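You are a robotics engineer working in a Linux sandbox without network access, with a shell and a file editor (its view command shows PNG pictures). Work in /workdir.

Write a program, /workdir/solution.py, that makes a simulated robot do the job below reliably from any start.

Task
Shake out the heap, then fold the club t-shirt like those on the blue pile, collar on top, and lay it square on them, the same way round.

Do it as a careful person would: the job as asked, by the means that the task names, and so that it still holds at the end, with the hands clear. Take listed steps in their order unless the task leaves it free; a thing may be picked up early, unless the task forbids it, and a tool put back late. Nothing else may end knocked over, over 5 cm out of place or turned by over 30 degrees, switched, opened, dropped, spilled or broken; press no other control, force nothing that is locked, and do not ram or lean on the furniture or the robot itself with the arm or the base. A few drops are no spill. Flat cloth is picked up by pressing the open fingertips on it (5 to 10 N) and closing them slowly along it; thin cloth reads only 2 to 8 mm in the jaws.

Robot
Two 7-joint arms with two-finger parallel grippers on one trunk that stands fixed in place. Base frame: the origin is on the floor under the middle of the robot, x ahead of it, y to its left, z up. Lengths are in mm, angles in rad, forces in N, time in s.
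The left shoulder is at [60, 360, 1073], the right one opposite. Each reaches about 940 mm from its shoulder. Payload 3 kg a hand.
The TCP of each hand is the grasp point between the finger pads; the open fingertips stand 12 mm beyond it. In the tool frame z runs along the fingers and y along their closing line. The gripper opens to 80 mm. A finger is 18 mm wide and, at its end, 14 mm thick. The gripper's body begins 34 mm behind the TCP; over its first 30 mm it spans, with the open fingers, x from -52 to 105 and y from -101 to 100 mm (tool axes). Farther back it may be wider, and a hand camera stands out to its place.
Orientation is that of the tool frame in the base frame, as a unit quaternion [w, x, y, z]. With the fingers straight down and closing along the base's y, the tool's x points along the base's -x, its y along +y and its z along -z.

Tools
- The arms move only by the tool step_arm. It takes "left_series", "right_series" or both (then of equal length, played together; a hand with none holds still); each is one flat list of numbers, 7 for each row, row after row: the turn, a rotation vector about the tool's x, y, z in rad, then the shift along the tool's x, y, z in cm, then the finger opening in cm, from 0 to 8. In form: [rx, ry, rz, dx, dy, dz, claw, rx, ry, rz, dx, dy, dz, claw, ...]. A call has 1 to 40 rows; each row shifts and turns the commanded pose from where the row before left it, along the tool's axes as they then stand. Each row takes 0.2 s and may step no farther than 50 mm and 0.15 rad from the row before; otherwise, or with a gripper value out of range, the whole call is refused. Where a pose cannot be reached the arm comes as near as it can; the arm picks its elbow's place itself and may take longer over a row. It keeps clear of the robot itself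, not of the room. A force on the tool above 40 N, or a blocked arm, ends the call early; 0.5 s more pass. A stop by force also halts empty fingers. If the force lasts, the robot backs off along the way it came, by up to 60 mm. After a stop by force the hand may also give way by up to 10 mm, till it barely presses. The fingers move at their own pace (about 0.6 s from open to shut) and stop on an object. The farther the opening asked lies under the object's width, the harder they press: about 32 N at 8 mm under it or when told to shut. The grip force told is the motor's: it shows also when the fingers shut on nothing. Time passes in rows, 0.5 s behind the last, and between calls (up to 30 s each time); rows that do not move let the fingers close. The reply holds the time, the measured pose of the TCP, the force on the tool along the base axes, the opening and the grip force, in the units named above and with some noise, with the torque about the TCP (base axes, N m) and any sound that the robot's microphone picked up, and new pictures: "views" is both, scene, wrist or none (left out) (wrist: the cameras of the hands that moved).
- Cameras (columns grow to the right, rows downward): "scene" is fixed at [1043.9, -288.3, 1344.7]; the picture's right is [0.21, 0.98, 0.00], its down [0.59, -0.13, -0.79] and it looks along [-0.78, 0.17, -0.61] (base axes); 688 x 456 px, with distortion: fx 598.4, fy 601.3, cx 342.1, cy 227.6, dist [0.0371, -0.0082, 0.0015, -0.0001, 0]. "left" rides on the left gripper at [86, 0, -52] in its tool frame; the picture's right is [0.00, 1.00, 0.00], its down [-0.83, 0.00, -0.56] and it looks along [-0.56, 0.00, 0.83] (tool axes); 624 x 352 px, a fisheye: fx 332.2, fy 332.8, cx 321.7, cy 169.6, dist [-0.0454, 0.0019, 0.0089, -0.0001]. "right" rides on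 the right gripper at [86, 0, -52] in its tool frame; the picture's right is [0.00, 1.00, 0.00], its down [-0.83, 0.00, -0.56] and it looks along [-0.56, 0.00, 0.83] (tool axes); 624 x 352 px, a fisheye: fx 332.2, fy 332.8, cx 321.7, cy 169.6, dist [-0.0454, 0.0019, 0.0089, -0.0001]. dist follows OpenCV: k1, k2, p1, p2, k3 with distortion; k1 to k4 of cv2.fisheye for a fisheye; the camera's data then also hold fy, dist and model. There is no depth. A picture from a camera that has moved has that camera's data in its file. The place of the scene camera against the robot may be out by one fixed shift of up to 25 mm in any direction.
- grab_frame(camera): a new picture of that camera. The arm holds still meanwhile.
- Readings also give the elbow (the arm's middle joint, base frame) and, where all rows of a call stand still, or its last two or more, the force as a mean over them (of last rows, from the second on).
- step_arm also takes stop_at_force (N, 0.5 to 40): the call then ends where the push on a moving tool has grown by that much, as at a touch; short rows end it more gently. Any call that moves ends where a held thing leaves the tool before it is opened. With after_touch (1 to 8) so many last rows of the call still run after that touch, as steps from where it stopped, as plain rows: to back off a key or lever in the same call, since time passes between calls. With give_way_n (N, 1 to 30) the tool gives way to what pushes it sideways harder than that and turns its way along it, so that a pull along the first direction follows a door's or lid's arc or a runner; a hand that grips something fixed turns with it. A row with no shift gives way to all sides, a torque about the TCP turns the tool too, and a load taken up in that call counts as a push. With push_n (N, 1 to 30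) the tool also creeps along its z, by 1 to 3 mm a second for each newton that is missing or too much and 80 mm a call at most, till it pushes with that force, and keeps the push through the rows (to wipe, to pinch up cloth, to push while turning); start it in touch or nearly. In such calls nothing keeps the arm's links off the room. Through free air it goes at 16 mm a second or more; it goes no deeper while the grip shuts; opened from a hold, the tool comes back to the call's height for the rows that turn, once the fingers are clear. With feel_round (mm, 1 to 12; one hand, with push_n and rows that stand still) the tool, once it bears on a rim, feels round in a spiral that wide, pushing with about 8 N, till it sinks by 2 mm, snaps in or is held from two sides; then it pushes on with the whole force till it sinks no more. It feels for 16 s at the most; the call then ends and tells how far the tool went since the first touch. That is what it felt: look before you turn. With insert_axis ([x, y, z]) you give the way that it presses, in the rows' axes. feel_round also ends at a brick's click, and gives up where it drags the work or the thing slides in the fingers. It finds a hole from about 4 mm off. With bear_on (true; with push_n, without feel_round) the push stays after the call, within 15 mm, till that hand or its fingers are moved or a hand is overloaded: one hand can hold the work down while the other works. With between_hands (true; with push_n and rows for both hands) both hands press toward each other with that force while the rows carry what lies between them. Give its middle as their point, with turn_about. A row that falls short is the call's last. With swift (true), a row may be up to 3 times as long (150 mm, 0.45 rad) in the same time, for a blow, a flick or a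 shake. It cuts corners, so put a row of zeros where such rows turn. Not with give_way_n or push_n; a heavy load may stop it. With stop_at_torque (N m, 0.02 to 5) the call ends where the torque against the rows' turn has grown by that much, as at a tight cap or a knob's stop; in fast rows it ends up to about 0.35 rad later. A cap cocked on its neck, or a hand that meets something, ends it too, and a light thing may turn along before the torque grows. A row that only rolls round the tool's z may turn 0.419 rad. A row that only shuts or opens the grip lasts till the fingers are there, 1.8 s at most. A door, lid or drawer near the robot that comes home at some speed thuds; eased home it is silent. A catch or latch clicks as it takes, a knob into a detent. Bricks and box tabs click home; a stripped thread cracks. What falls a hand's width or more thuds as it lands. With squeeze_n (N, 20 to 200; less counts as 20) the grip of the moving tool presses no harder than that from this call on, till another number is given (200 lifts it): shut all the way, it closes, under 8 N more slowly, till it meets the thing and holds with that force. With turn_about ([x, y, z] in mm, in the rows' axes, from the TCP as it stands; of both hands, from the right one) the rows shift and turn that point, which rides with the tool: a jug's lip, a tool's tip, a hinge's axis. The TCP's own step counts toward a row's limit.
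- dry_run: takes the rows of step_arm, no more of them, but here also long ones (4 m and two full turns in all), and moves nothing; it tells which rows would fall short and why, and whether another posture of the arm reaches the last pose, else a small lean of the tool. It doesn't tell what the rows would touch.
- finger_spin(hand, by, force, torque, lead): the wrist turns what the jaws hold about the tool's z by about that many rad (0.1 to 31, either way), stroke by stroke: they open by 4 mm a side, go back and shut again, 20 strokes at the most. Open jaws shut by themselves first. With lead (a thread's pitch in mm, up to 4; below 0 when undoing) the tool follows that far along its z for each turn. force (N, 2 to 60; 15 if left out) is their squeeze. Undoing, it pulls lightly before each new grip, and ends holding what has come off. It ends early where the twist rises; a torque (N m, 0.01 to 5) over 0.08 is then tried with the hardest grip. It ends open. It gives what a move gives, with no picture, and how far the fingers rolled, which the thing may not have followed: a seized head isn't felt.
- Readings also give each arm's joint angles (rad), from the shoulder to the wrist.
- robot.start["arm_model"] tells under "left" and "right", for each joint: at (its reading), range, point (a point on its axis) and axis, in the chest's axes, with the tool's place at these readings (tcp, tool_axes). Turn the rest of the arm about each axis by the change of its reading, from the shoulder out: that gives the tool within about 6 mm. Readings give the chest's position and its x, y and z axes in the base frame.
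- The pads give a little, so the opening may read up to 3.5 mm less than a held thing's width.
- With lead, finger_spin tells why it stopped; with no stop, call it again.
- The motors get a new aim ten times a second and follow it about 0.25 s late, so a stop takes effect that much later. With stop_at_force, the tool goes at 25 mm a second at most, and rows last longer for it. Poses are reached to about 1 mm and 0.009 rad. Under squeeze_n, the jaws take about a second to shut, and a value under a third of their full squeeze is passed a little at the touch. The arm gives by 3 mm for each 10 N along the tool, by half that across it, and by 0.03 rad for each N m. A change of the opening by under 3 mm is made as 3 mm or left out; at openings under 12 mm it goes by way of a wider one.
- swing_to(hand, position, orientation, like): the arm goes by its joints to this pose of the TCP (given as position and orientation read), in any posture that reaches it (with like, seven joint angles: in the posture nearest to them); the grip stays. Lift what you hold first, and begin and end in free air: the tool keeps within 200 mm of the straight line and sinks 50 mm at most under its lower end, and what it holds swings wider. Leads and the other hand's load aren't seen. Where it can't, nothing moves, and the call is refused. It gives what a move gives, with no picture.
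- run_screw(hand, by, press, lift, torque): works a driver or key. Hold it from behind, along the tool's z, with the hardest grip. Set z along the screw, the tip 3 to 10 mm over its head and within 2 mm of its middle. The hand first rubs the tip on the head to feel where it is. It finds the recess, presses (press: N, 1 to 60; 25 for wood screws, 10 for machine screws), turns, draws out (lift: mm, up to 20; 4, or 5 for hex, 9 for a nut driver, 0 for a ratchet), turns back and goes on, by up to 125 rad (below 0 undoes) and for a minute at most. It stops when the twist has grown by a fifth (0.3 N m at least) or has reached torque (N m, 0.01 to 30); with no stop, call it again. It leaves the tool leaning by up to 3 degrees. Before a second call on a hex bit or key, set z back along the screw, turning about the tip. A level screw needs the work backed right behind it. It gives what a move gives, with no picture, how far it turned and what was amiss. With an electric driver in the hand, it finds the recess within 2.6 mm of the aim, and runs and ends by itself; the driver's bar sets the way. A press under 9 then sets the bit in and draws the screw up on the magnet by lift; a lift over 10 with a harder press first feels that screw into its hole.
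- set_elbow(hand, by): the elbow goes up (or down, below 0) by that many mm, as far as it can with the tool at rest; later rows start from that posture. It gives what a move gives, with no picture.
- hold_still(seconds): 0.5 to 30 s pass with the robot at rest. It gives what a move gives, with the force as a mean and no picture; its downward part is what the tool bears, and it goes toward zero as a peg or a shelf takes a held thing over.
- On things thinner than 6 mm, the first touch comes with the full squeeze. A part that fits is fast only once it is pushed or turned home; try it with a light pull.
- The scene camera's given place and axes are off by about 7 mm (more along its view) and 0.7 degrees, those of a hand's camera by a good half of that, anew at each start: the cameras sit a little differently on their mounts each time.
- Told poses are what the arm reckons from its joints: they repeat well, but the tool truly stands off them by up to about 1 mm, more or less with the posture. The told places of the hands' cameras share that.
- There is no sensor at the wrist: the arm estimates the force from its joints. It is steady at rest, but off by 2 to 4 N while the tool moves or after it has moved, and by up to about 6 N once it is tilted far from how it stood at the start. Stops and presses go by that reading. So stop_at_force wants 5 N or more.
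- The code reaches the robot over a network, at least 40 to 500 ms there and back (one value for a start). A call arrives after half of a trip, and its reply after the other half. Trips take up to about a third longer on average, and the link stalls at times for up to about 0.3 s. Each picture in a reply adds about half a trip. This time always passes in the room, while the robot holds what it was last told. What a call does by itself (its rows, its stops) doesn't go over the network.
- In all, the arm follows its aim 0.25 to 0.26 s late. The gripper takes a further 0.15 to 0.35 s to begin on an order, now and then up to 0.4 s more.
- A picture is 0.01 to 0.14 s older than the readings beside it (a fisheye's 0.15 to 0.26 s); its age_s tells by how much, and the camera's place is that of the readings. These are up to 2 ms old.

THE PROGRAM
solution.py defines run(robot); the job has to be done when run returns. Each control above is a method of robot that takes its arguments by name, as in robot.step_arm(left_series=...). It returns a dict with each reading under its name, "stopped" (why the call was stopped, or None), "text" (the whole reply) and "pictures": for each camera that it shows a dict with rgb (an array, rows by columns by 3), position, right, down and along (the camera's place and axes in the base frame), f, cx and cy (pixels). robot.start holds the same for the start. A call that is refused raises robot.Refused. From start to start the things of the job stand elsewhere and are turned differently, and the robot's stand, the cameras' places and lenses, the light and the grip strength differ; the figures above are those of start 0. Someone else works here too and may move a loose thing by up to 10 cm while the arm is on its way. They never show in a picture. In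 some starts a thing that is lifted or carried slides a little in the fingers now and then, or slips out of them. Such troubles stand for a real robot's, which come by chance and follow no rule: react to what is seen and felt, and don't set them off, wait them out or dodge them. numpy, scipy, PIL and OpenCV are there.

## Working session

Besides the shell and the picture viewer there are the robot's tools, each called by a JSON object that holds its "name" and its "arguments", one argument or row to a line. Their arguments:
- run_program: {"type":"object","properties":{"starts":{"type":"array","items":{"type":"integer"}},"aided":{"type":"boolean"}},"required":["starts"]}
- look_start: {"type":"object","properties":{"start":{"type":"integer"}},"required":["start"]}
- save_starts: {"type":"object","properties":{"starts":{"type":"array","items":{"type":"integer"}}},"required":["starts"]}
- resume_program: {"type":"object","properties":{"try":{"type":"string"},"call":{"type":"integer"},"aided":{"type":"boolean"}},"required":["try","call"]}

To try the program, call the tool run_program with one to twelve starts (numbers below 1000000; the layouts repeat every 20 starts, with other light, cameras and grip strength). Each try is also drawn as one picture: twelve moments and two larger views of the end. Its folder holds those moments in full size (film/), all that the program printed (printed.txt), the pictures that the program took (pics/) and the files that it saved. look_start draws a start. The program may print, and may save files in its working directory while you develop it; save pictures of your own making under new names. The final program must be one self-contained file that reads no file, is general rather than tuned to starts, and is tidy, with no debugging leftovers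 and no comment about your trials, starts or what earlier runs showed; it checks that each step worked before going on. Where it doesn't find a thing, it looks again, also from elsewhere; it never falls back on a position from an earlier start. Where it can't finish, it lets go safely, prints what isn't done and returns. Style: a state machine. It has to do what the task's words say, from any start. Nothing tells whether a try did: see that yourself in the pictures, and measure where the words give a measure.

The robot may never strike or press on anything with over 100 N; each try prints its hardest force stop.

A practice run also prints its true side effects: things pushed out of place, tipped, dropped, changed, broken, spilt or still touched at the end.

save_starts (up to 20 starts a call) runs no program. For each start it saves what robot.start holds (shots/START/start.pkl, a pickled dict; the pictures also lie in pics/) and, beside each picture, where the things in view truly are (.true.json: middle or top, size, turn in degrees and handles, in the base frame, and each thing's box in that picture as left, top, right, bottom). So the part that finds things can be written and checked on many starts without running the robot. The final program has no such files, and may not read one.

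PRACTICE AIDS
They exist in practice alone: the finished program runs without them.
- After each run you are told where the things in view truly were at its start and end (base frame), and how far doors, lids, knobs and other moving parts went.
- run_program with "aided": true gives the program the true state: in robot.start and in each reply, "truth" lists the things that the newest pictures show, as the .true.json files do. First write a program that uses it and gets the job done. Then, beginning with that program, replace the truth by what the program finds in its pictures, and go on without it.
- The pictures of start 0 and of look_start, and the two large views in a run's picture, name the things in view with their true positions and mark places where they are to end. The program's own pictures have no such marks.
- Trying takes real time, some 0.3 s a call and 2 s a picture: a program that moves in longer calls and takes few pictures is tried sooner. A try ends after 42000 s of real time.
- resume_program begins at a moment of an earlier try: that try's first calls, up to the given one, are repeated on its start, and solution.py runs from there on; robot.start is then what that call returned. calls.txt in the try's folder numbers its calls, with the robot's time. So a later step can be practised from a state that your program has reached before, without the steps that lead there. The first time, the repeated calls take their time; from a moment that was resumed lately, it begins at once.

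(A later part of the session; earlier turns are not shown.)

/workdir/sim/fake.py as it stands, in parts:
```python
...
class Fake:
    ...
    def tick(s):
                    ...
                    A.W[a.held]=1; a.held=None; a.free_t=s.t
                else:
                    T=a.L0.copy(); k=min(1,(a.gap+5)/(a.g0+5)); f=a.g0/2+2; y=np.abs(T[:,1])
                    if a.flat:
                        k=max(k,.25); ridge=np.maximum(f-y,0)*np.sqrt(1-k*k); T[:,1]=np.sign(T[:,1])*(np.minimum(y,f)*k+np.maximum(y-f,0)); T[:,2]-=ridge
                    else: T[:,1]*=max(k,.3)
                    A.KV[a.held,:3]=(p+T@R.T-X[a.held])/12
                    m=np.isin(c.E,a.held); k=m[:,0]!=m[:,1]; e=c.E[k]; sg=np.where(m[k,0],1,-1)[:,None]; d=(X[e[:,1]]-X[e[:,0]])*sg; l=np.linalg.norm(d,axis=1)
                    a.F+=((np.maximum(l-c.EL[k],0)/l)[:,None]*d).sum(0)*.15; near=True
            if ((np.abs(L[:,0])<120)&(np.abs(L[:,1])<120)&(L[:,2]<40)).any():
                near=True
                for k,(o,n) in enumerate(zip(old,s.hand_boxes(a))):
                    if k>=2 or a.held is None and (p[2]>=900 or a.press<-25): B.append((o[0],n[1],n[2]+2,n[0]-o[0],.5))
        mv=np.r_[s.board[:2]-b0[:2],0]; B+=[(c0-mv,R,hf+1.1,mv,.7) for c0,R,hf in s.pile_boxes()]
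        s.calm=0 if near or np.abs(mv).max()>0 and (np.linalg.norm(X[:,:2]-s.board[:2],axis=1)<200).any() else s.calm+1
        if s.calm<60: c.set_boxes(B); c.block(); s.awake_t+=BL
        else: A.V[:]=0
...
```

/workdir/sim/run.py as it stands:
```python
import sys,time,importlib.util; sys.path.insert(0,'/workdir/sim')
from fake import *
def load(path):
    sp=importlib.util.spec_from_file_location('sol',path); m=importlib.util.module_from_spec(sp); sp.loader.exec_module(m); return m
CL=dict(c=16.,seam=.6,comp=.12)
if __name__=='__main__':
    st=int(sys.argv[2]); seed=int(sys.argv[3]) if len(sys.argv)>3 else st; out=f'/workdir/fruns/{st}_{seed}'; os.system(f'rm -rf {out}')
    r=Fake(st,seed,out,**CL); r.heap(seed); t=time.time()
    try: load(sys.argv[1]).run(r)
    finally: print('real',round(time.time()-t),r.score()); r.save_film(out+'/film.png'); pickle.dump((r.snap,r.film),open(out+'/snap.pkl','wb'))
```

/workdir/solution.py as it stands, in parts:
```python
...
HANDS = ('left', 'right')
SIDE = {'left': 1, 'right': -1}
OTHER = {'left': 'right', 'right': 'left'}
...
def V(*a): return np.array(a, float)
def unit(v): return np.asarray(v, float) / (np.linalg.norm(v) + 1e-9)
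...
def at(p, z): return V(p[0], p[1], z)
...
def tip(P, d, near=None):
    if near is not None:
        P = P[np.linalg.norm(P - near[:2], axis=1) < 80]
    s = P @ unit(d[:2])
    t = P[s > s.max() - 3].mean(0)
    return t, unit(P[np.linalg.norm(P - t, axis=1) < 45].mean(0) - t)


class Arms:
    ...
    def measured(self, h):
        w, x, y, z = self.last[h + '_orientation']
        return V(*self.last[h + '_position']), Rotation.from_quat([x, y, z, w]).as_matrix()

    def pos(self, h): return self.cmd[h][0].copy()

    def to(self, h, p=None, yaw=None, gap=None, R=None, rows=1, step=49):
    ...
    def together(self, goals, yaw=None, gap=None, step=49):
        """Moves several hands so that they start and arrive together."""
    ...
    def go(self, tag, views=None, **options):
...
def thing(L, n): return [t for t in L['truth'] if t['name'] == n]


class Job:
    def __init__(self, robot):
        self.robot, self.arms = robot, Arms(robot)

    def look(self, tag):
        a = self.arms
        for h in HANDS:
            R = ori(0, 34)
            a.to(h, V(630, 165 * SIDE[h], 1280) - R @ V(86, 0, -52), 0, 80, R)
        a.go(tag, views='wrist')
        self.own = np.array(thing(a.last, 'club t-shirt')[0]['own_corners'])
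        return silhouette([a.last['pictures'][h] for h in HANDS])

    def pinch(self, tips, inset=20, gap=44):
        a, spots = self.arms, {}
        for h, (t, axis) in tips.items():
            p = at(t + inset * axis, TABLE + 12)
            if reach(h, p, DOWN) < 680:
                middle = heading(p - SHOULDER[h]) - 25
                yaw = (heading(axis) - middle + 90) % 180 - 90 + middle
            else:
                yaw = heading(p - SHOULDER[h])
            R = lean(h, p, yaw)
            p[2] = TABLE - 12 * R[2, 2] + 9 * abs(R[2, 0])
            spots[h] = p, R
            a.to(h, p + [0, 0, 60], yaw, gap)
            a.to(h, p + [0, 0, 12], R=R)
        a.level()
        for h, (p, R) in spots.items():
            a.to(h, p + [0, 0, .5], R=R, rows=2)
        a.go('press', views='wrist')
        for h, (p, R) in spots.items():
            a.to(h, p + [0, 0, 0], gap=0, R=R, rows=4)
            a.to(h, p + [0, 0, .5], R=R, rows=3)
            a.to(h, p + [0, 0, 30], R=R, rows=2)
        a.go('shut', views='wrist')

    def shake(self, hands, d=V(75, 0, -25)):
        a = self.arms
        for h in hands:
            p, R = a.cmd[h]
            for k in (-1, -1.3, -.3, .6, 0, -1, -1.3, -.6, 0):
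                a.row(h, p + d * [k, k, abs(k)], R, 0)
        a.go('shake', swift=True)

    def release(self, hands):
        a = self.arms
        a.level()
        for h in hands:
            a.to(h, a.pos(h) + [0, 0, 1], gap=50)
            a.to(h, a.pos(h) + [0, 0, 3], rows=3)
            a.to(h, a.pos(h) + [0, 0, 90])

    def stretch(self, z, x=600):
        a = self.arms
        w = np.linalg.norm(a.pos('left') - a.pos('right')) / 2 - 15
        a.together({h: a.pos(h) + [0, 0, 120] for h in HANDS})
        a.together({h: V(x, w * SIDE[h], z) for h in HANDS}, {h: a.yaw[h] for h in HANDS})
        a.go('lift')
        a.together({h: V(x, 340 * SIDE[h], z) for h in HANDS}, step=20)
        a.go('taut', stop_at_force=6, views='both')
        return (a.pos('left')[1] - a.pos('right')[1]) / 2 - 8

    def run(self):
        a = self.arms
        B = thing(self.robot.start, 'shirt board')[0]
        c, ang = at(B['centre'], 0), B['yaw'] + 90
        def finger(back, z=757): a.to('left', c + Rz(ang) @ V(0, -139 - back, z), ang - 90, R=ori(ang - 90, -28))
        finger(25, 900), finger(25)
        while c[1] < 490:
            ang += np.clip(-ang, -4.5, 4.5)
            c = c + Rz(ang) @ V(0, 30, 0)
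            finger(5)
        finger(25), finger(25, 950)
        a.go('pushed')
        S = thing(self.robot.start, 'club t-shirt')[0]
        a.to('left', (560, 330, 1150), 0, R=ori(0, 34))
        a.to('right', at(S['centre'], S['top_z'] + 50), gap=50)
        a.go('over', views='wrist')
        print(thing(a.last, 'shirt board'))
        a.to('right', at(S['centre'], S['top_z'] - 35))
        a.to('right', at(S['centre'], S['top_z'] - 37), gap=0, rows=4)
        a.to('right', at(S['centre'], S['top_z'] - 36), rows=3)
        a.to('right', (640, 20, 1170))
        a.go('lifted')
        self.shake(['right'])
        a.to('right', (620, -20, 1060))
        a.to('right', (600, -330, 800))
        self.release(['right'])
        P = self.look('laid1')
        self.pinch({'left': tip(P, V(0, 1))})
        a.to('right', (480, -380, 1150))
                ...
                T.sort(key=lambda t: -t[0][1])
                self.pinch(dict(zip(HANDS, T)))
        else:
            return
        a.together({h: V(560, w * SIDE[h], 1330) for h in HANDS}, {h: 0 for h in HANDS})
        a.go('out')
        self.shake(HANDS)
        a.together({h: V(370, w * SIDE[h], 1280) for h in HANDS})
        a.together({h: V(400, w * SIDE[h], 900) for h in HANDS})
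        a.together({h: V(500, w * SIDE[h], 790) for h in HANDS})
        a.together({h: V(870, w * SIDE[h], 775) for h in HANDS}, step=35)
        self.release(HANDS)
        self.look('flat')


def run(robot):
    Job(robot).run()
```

```bash
cd /workdir; sed -i 's/R = ori(0, 34)/R = ori(0, -26)/; s/V(630, 165 \* SIDE\[h\], 1280)/V(570, 165 * SIDE[h], 1270)/; s/R=ori(0, 34)/R=ori(0, -26)/' solution.py
cat > tools/two.sh <<'E'
#!/bin/bash
# two.sh prog s1 seed1 s2 seed2
cd /workdir; (python3 sim/run.py $1 $2 $3 > f1.txt 2>&1 & python3 sim/run.py $1 $4 $5 > f2.txt 2>&1; wait)
python3 -c "
import cv2,numpy as np
cv2.imwrite('view/a.png',np.concatenate([cv2.imread('fruns/$2_$3/film.png'),cv2.imread('fruns/$4_$5/film.png')]))"
E
chmod +x tools/two.sh; tools/two.sh solution.py 18 1 11 2; grep -v "^   own" f1.txt | cut -c1-160; grep -E '!!|held|real|Error' f2.txt | cut -c1-200
```

```text
pushed n28 t6.5 r5 l[638,329,950] e1/0.00 F[-1,-1,1] g80.0 
over n12 t9.9 r6 l[560,330,1151] e1/0.00 F[0,-1,2] g80.0 r[630,-210,879] e1/0.00 F[0,4,-4] g50.0 
[{'name': 'shirt board', 'centre': [642.0, 485.0, 747.0], 'yaw': -89.86870193599616}]
lifted n19 t15.2 r13 r[641,20,1169] e1/0.00 F[0,-2,0] g2.0 
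shake n9 t18.0 r16 r[640,20,1170] e1/0.00 F[0,0,1] g2.0 
laid1 n25 t24.1 r20 l[624,165,1186] e1/0.00 F[2,-2,0] g80.0 r[625,-165,1185] e0/0.00 F[-2,0,0] g80.0 
press n15 t28.6 r23 l[649,49,756] e4/0.00 F[1,1,12] g44.0 r[625,-164,1186] e1/0.00 F[-1,1,0] g80.0 
shut n9 t31.9 r28 l[649,48,783] e1/0.00 F[1,1,0] g4.5 
lifted n15 t36.2 r34 l[620,-30,1401] e1/0.00 F[-1,0,-5] g4.5 r[480,-381,1150] e1/0.00 F[0,-1,1] g80.0 
shake n9 t39.0 r37 l[619,-30,1400] e1/0.00 F[1,0,-4] g4.5 
laid2 n34 t46.9 r45 l[624,165,1186] e1/0.00 F[1,-2,0] g80.0 r[625,-165,1185] e1/0.00 F[1,-1,-2] g80.0 
   !! hand body hits left t=50.9 [646. 323. 761.]
press n15 t51.4 r49 l[646,323,757] e4/0.00 F[0,1,14] g44.0 r[568,-58,755] e2/0.00 F[3,0,9] g44.0 
shut n9 t54.7 r54 l[646,323,782] e1/0.00 F[1,0,0] g3.7 r[568,-58,782] e0/0.00 F[3,0,-1] g3.5 
lift n10 t58.2 r57 l[600,180,1201] e1/0.00 F[1,3,1] g3.7 r[600,-179,1200] e1/0.00 F[0,1,-2] g3.5 
taut n9 t62.8 r61 l[599,264,1200] e76/0.00 F[-2,-5,-2] g3.7 r[601,-264,1200] e76/0.00 F[1,3,0] g3.5 in row 6 (left hand): the force on the tool changed by as mu
held {'left': 0, 'right': 2} w 512.5
out n3 t65.1 r62 l[700,255,1200] e1/0.00 F[1,-8,0] g3.7 r[699,-256,1200] e1/0.00 F[3,0,-3] g3.5 
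shake n9 t67.9 r64 l[700,256,1200] e0/0.00 F[0,-6,1] g3.7 r[699,-256,1199] e1/0.00 F[0,1,1] g3.5 
laid3 n33 t75.6 r69 l[625,165,1186] e1/0.00 F[-3,-2,0] g80.0 r[624,-165,1185] e1/0.00 F[4,1,3] g80.0 
press n12 t79.5 r71 l[444,95,753] e1/0.00 F[1,2,3] g44.0 r[720,-10,754] e1/0.00 F[0,-1,6] g44.0 
shut n9 t82.8 r74 l[444,95,782] e1/0.00 F[0,1,3] g3.2 r[720,-10,781] e1/0.00 F[0,0,1] g2.6 
lift n13 t86.9 r77 l[600,133,1330] e0/0.00 F[-2,0,2] g3.2 r[599,-133,1330] e1/0.00 F[-2,0,-2] g2.6 
taut n11 t93.0 r82 l[600,255,1330] e85/0.00 F[0,-8,2] g3.2 r[600,-256,1330] e84/0.00 F[0,3,0] g2.6 in row 7 (right hand): the force on the tool changed by as mu
held {'left': 0, 'right': 3} w 495.0
out n3 t95.3 r83 l[700,247,1330] e1/0.00 F[1,-8,4] g3.2 r[699,-247,1330] e1/0.00 F[0,5,1] g2.6 
shake n9 t98.1 r85 l[700,247,1330] e1/0.00 F[3,-5,-1] g3.2 r[700,-247,1330] e1/0.00 F[-1,5,2] g2.6 
laid4 n32 t105.6 r90 l[625,165,1185] e0/0.00 F[-2,3,2] g80.0 r[624,-165,1186] e0/0.00 F[-3,-1,-1] g80.0 
press n12 t109.5 r92 l[464,10,755] e2/0.00 F[0,2,8] g44.0 r[766,-83,754] e1/0.00 F[3,4,3] g44.0 
shut n9 t112.8 r95 l[464,10,782] e0/0.00 F[1,1,-1] g2.2 r[766,-83,782] e1/0.00 F[0,2,0] g2.4 
lift n13 t116.9 r98 l[599,142,1330] e1/0.00 F[1,0,-2] g2.2 r[600,-143,1329] e1/0.00 F[0,1,-2] g2.4 
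taut n10 t123.1 r104 l[600,267,1330] e73/0.00 F[0,-6,-1] g2.2 r[600,-267,1329] e73/0.00 F[-3,5,-1] g2.4 in row 7 (left hand): the force on the tool changed by a
held {'left': 0, 'right': 2} w 518.6
out n3 t125.4 r105 l[700,259,1330] e0/0.00 F[0,-5,2] g2.2 r[700,-260,1331] e1/0.00 F[-1,4,1] g2.4 
shake n9 t128.2 r107 l[700,259,1330] e1/0.00 F[1,-3,-2] g2.2 r[700,-260,1331] e1/0.00 F[0,2,0] g2.4 
laid5 n32 t135.7 r113 l[624,164,1185] e1/0.00 F[-1,-2,0] g80.0 r[625,-165,1186] e0/0.00 F[0,-2,0] g80.0 
press n13 t139.8 r116 l[441,98,753] e1/0.00 F[0,1,3] g44.0 r[706,-75,757] e4/0.00 F[3,1,13] g44.0 
shut n9 t143.1 r121 l[441,98,782] e0/0.00 F[-1,0,1] g3.0 r[705,-75,782] e0/0.00 F[2,1,0] g5.1 
real 121 {'t': 144, 'awake': 112, 'lo': [-143.0, -649.0], 'hi': [-35.0, -477.0], 'z': [-106.0, 18.0], 'neck': [-23.0, -712.0], 'board': [-4.0, 260.0, -13.0]}
   !! arms close call 6 t=25.6 row 7 8
   !! hand body hits left t=48.8 [559. 323. 761.]
held {'left': 3, 'right': 1} w 262.9
   !! arms close call 18 t=71.4 row 5 8
   !! arms close call 19 t=74.6 row 0 -110
   !! arms close call 20 t=77.4 row 0 -110
   !! arms close call 21 t=80.8 row 0 -75
held {'left': 1, 'right': 1} w -28.3
   !! arms close call 22 t=82.6 row 0 -95
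   !! arms close call 23 t=85.8 row 0 -98
   !! arms close call 24 t=88.3 row 0 -108
   !! hand body hits right t=94.6 [816.  14. 777.]
   !! short left call 24 t=95.5 row 35 by 6 mm 0.01 rad at [844. -14. 776.] q [ 0.47  1.73 -0.08  0.57  0.04 -0.46  0.49]
   !! short right call 24 t=95.5 row 35 by 6 mm 0.01 rad at [844.  14. 776.] q [ 0.47  1.73 -0.09  0.57  0.05 -0.46  0.49]
   !! short left call 25 t=97.2 row 0 by 15 mm 0.12 rad at [853.  -8. 857.] q [ 0.44  1.73 -0.01  0.5   0.01 -0.58  0.44]
   !! short right call 25 t=97.2 row 0 by 15 mm 0.12 rad at [853.   7. 858.] q [ 0.45  1.73 -0.08  0.5   0.07 -0.58  0.47]
   !! arms close call 25 t=97.2 row 0 -62
   !! shelf right call 25 t=104.3 row 26
real 158 {'t': 106, 'awake': 80, 'lo': [120.0, -534.0], 'hi': [82.0, -530.0], 'z': [-54.0, 32.0], 'neck': [81.0, -483.0], 'board': [-2.0, 291.0, 9.0]}
```

View /workdir/view/a.png

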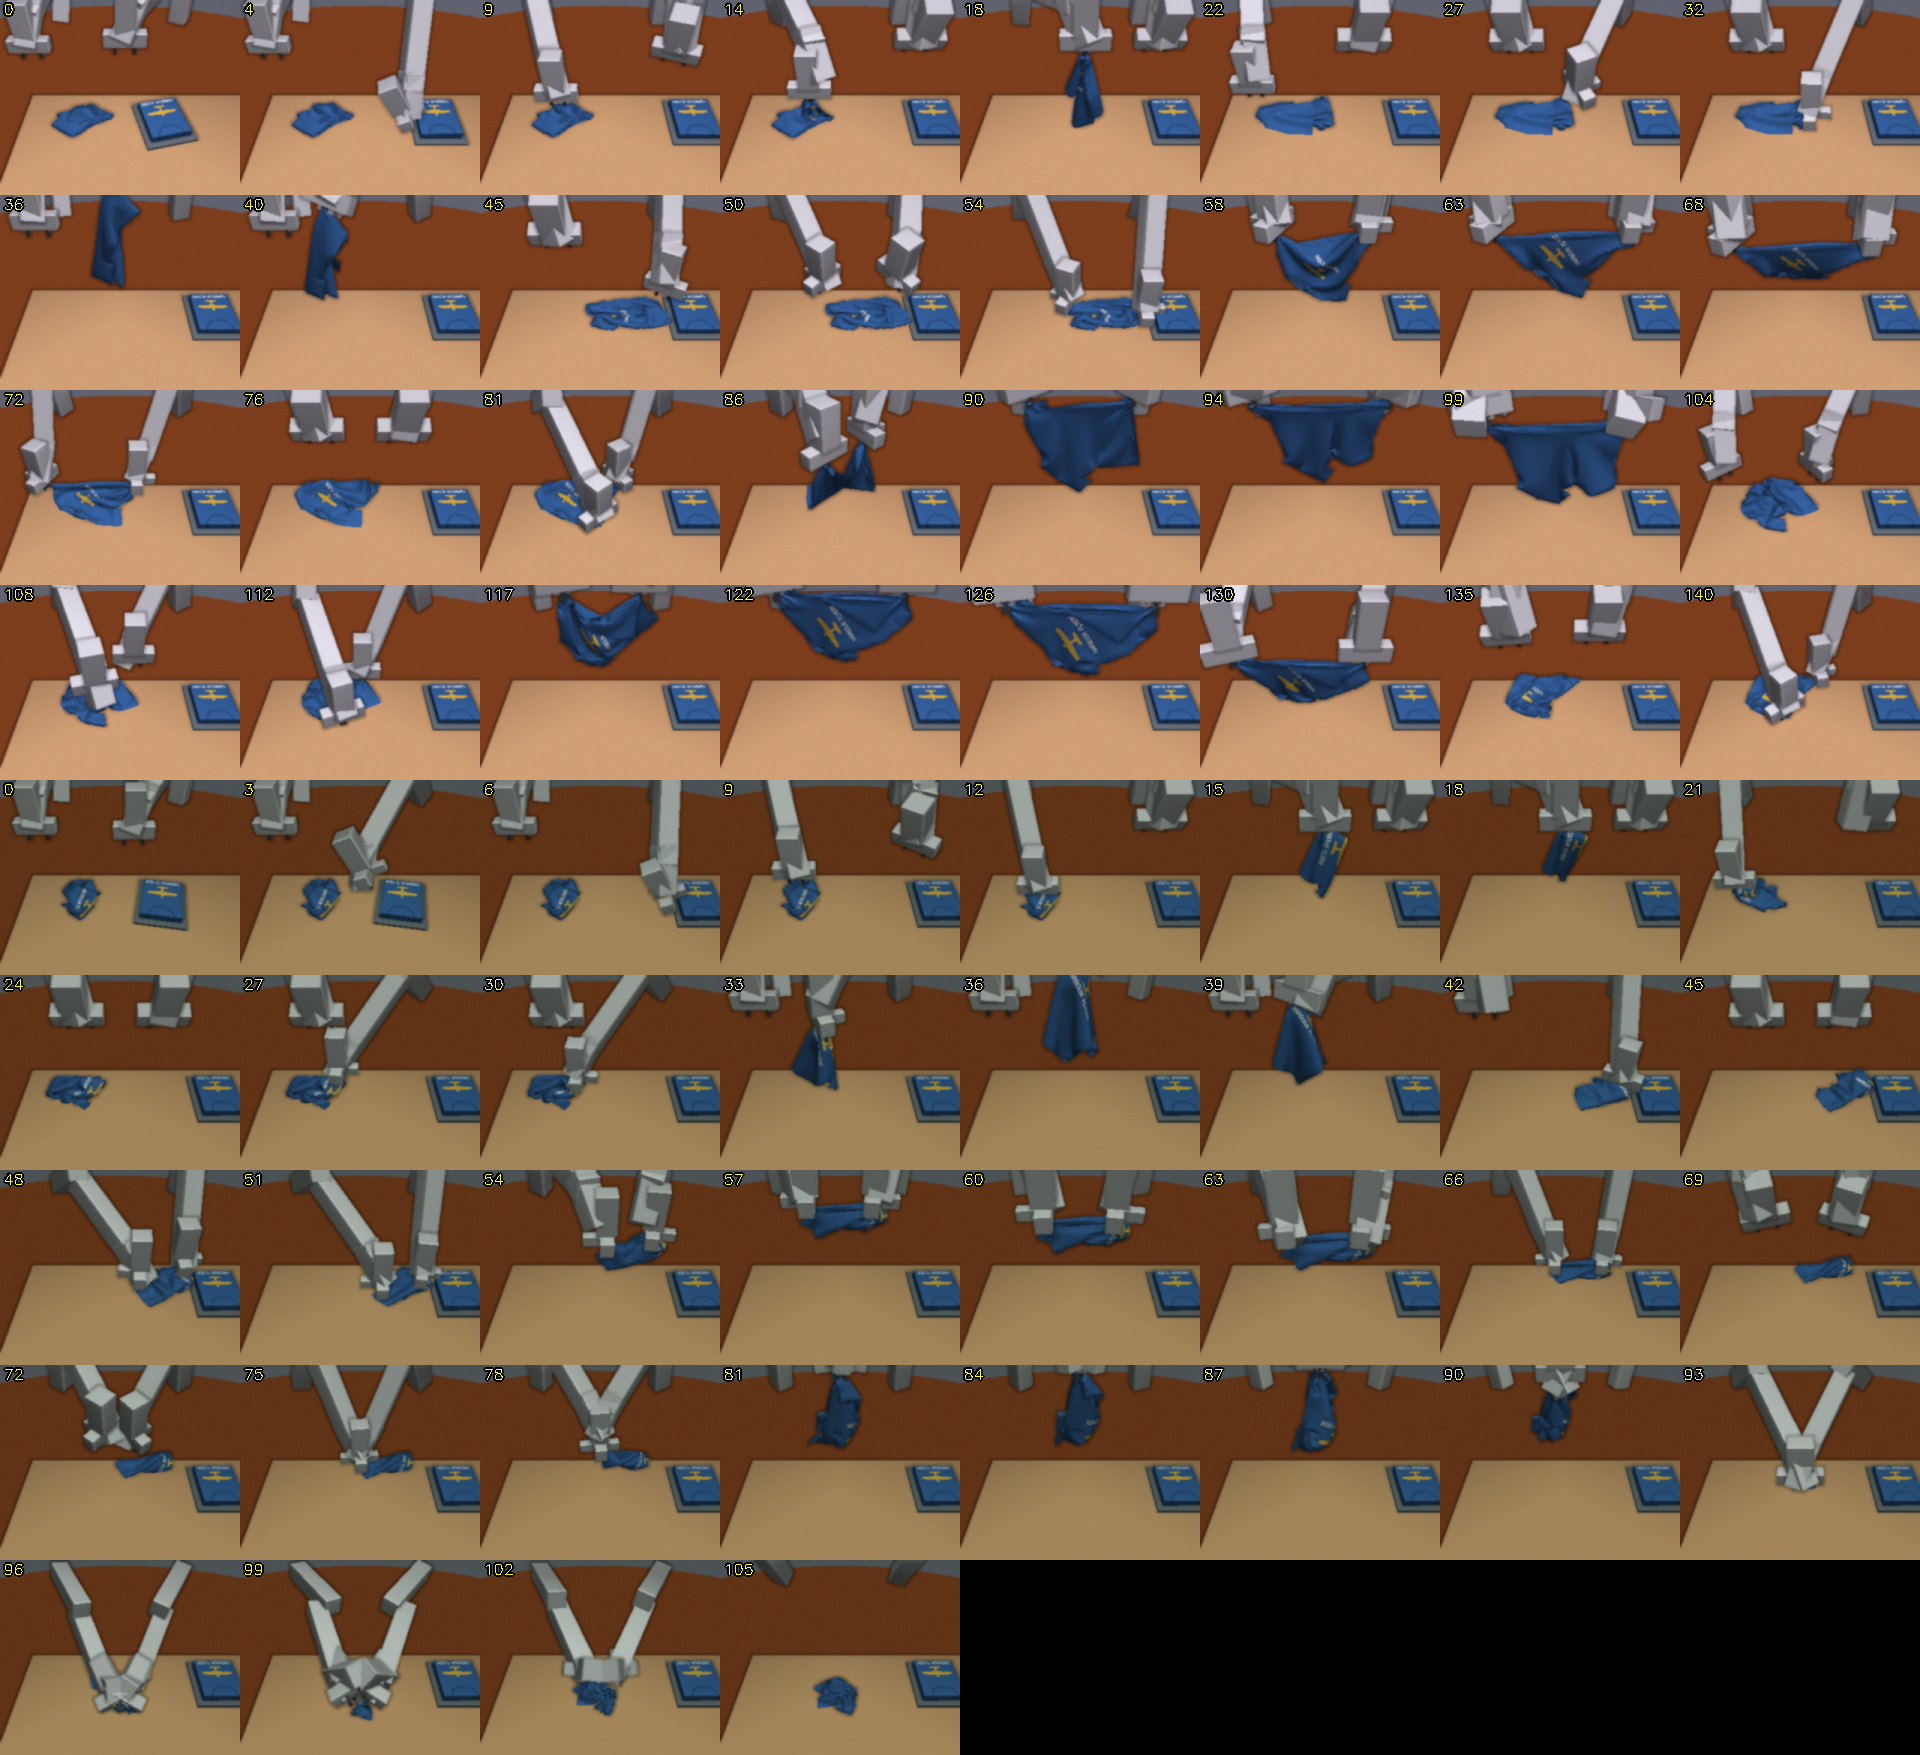

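```bash
cd /workdir; python3 - <<'E'
s=open('solution.py').read()
i=s.index("        a.to('right', (640, 20, 1170))"); j=s.index("        else:\n            return")
s=s[:i]+'''        a.to('right', (640, 60, 1250))
        a.to('left', (470, 450, 1100))
        a.go('lifted')
        self.shake(['right'])
        a.to('right', (620, 130, 1130))
        a.to('right', (600, -280, 800), step=40)
        a.to('right', (600, -330, 780), step=30)
        self.release(['right'])
        P = self.look('laid1')
        a.to('left', (470, 450, 1100))
        self.pinch({'right': tip(P, V(0, 1))})
        a.to('right', a.pos('right') + [0, 0, 150])
        a.to('right', (620, 100, 1400), 45)
        a.go('lifted')
        self.shake(['right'])
        a.to('right', (600, 290, 1300), step=35)
        a.to('right', (600, -250, 820), 0, step=42)
        a.to('right', (600, -330, 778), step=35)
        self.release(['right'])
        P = self.look('laid2')
        self.pinch({h: tip(P, V(0, SIDE[h])) for h in HANDS})
        for stage in range(3):
            w = self.stretch(1200 if stage == 0 else 1300)
            own = np.array(thing(a.last, 'club t-shirt')[0]['own_corners']) if thing(a.last, 'club t-shirt') else self.own
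            held = {h: int(np.argmin(np.linalg.norm(own - a.pos(h), axis=1))) for h in HANDS}
            print('held', held, 'w', 2 * w)
            if w < 130:
                return
            if max(held.values()) < 2:
                break
            hem = [h for h in HANDS if held[h] < 2]
            z = a.pos('left')[2]
            a.together({h: V(700, w * SIDE[h], z) for h in HANDS})
            a.go('out')
            self.shake(HANDS)
            a.together({h: V(880, w * SIDE[h], 1110) for h in HANDS}, step=35)
            a.together({h: V(520, w * SIDE[h], 800) for h in HANDS}, step=40)
            a.together({h: V(470, w * SIDE[h], 772) for h in HANDS}, step=30)
            ends = {h: a.pos(h) for h in HANDS}
            self.release(HANDS)
            P = self.look(f'laid{stage + 3}')
            mid = P.mean(0)
            T = sorted([tip(P, unit(o[:2] - mid), o) for o in self.own[:2]], key=lambda t: -t[0][1])
            exposed = all(min(np.linalg.norm(t[0] - o[:2]) for t in T) < 25 for o in self.own[:2]) and np.linalg.norm(T[0][0] - T[1][0]) > 230
            if hem and not exposed:
                h = OTHER[hem[0]]
                self.pinch({h: tip(P, V(-.5, SIDE[h]), ends[h]), hem[0]: tip(P, V(1, -.4 * SIDE[h]))})
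            elif np.linalg.norm(T[0][0] - T[1][0]) > 230:
                self.pinch(dict(zip(HANDS, T)))
            else:
                return
'''+s[j:]
s=s.replace("while c[1] < 490","while c[1] < 520")
open('solution.py','w').write(s)
E
tools/two.sh solution.py 18 1 11 2; grep -E '!!|held|real|Error' f1.txt f2.txt | cut -c1-200
```

```text
f1.txt:held {'left': 3, 'right': 1} w 664.0
f1.txt:real 85 {'t': 85, 'awake': 60, 'lo': [-137.0, -703.0], 'hi': [-61.0, -413.0], 'z': [-121.0, -14.0], 'neck': [-44.0, -372.0], 'board': [-4.0, 290.0, -13.0]}
f1.txt:ValueError: zero-size array to reduction operation maximum which has no identity
f2.txt:held {'left': 0, 'right': 2} w 588.1
f2.txt:real 79 {'t': 80, 'awake': 57, 'lo': [-150.0, -602.0], 'hi': [-96.0, -377.0], 'z': [-152.0, -15.0], 'neck': [-49.0, -641.0], 'board': [-2.0, 321.0, 9.0]}
f2.txt:ValueError: zero-size array to reduction operation maximum which has no identity
```

View /workdir/view/a.png

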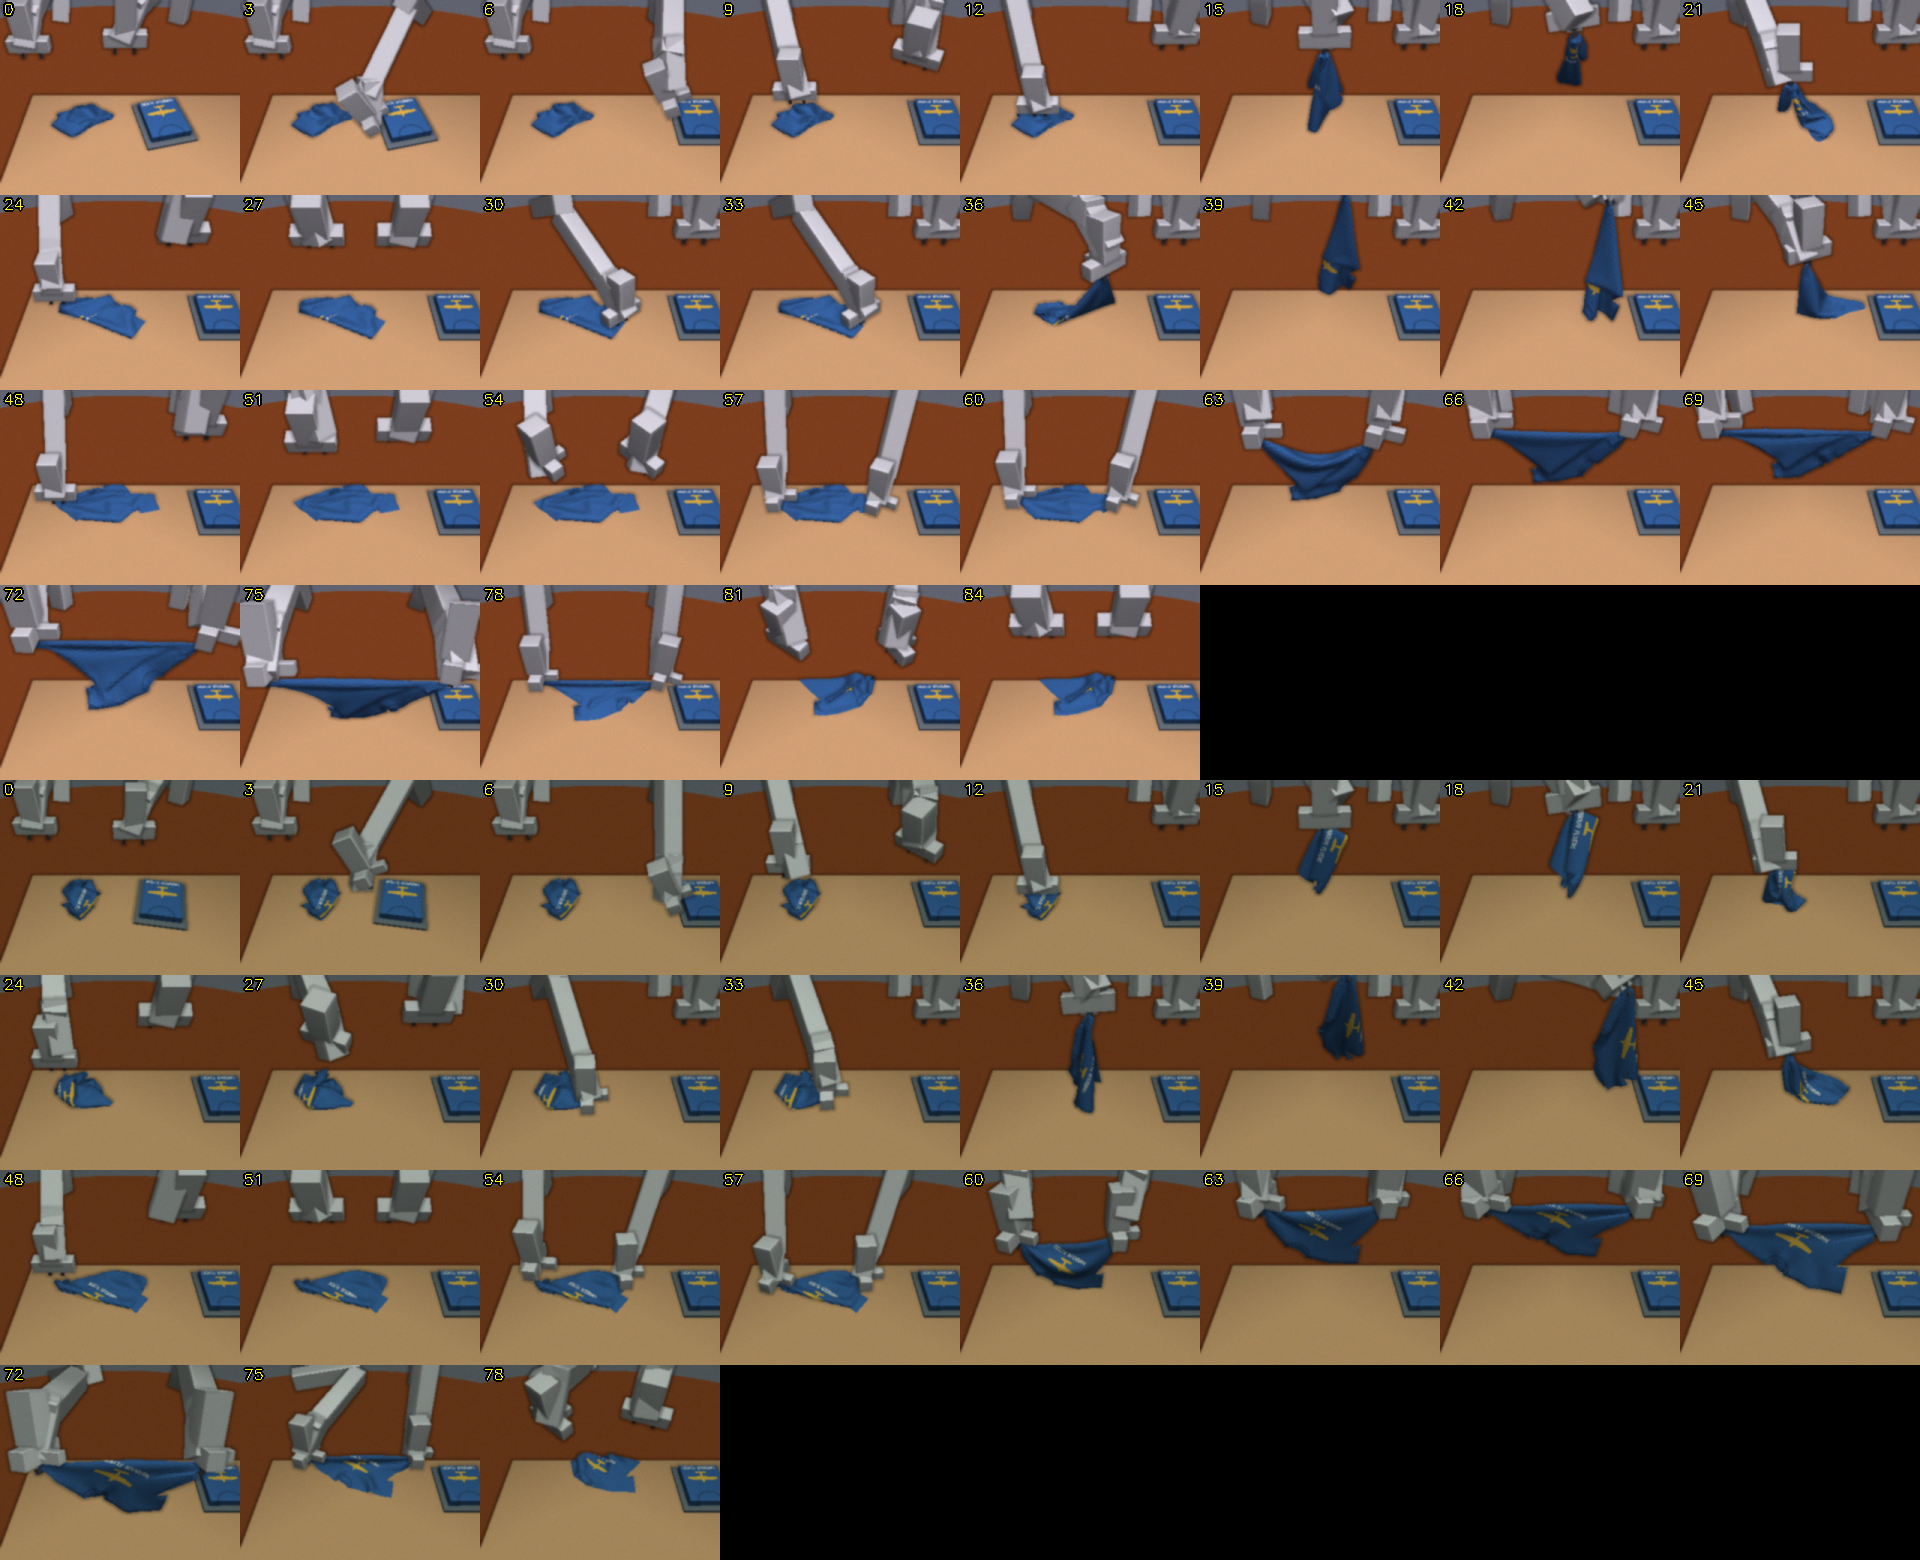

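```bash
cd /workdir; python3 - <<'E'
s=open('solution.py').read()
s=s.replace("        P = P[np.linalg.norm(P - near[:2], axis=1) < 80]","        r = np.linalg.norm(P - near[:2], axis=1)\n        P = P[r < r.min() + 70]")
s=s.replace("V(470, w * SIDE[h], 772)","V(480, (w - 18) * SIDE[h], 772)").replace("V(870, w * SIDE[h], 775) for h in HANDS}, step=35)","V(840, w * SIDE[h], 778) for h in HANDS}, step=35)\n        a.together({h: V(865, (w - 8) * SIDE[h], 768) for h in HANDS})")
s=s.replace("        a.go('shut', views='wrist')\n","""        a.go('shut', views='wrist')
        missed = [h for h in tips if a.last[h + '_finger_gap'] < 1]
        if missed:
            for h in missed:
                p, R = spots[h]
                a.to(h, p + [0, 0, 31], gap=60, R=R, rows=3)
                a.to(h, at(p[:2] + 12 * tips[h][1], p[2] + 1), R=R, rows=2)
            a.go('again')
            for h in missed:
                a.to(h, gap=0, R=spots[h][1], rows=10)
            a.go('pushn', push_n=8)
            for h in missed:
                a.cmd[h] = a.measured(h)
                a.to(h, a.pos(h) + [0, 0, 30], R=spots[h][1])
            a.go('shut', views='wrist')
            if any(a.last[h + '_finger_gap'] < 1 for h in missed):
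                raise Stop
""")
s=s.replace("class Job:","class Stop(Exception): pass\n\n\nclass Job:").replace("    Job(robot).run()","    try:\n        Job(robot).run()\n    except Stop:\n        print('stop')")
s=s.replace("        a.go('taut', stop_at_force=6, views='both')","        a.go('taut', stop_at_force=5, views='both')")
open('solution.py','w').write(s)
s=open('sim/fake.py').read()
s=s.replace(".sum(0)*.15; near=True",".sum(0)*.3; near=True")
open('sim/fake.py','w').write(s)
E
tools/two.sh solution.py 18 1 11 2; grep -E '!!|held|real|Error|stop' f1.txt f2.txt | cut -c1-200; python3 -c "
import cv2; a=cv2.imread('/workdir/view/a.png'); cv2.imwrite('/workdir/view/a.png',cv2.resize(a,None,fx=.75,fy=.75,interpolation=cv2.INTER_AREA))"
```

```text
f1.txt:held {'left': 3, 'right': 1} w 605.3
f1.txt:held {'left': 3, 'right': 2} w 499.20000000000005
f1.txt:held {'left': 0, 'right': 1} w 349.29999999999995
f1.txt:real 127 {'t': 143, 'awake': 108, 'lo': [-170.0, -607.0], 'hi': [-159.0, -404.0], 'z': [-337.0, -35.0], 'neck': [-264.0, -491.0], 'board': [-4.0, 290.0, -13.0]}
f2.txt:held {'left': 0, 'right': 2} w 540.4000000000001
f2.txt:held {'left': 3, 'right': 2} w 533.4
f2.txt:held {'left': 0, 'right': 1} w 324.0
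f2.txt:real 129 {'t': 133, 'awake': 101, 'lo': [3.0, -665.0], 'hi': [157.0, -360.0], 'z': [-54.0, -17.0], 'neck': [-116.0, -505.0], 'board': [-2.0, 321.0, 9.0]}
```

View /workdir/view/a.png

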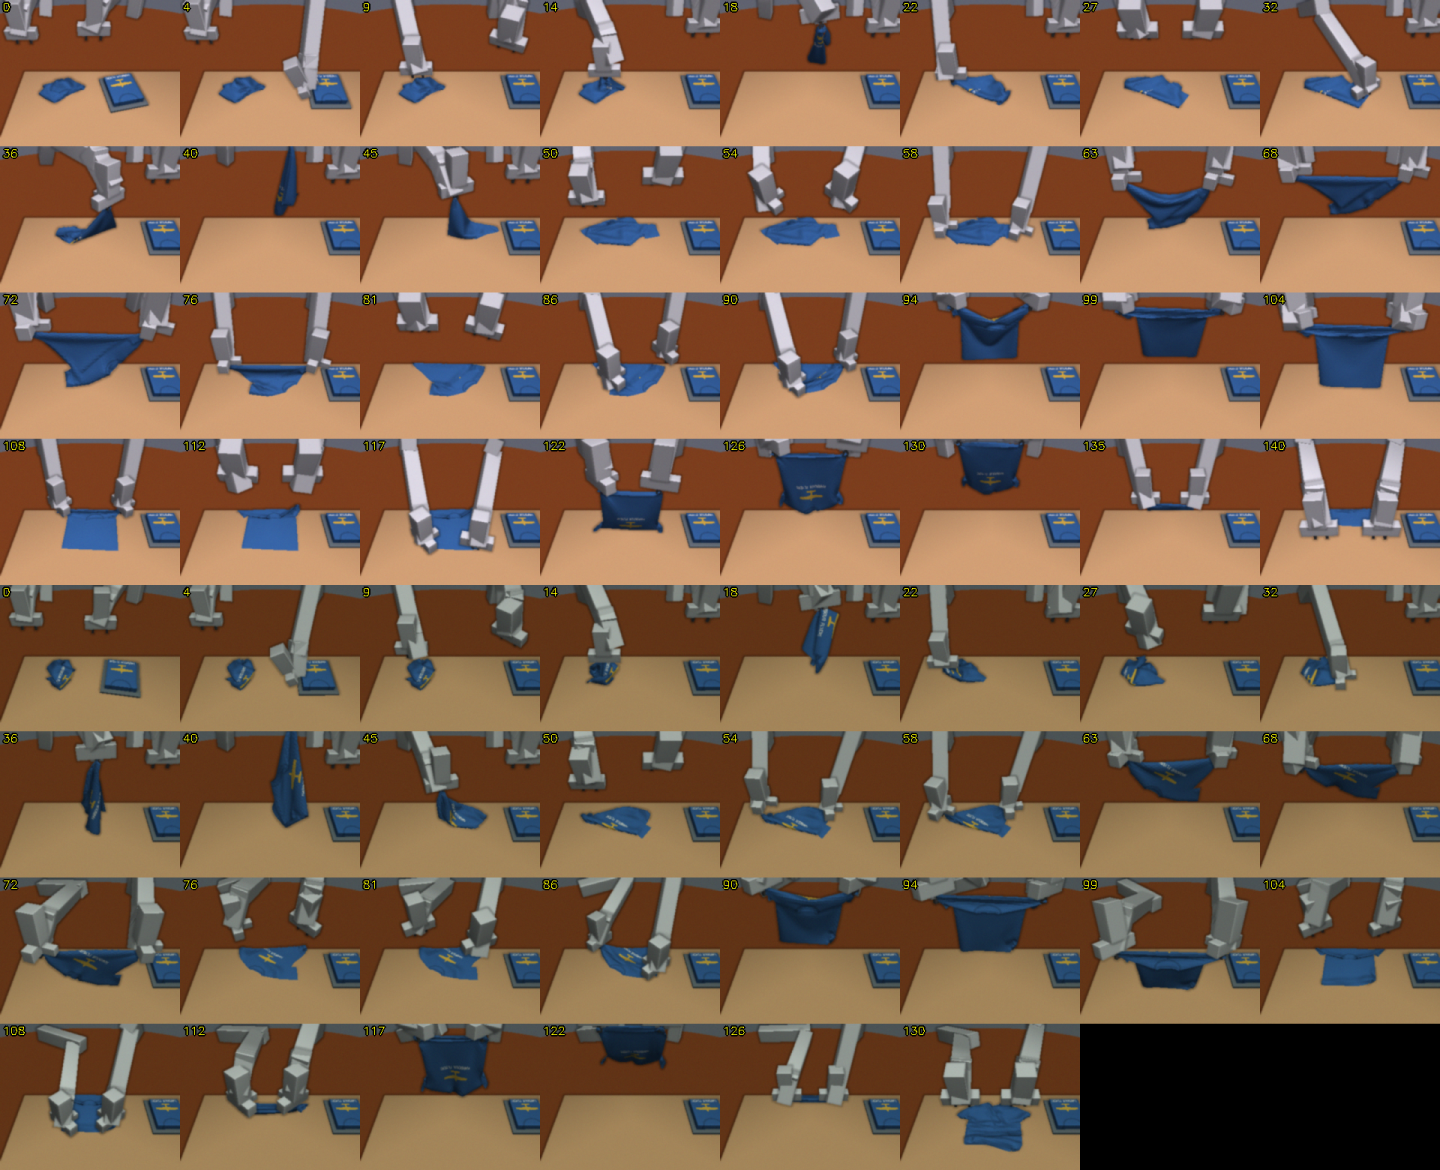

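```bash
cd /workdir; python3 - <<'E'
s=open('solution.py').read()
s=s.replace("""        a.together({h: V(400, w * SIDE[h], 900) for h in HANDS})
        a.together({h: V(500, w * SIDE[h], 790) for h in HANDS})
""","""        low = S['centre'][1] < -210
        a.together({h: V(400, w * SIDE[h], 950 if low else 1120) for h in HANDS})
        a.go('edge', views='scene')
        a.together({h: V(600, w * SIDE[h], 880 if low else 990) for h in HANDS}, step=35)
""").replace("""        a.together({h: V(865, (w - 8) * SIDE[h], 768) for h in HANDS})
""","""        a.together({h: V(865, (w - 8) * SIDE[h], 768) for h in HANDS})
        a.go('dragged', views='scene')
""")
open('solution.py','w').write(s)
E
python3 -c "import ast;ast.parse(open('/workdir/solution.py').read())"
```

```text
(no output)
```

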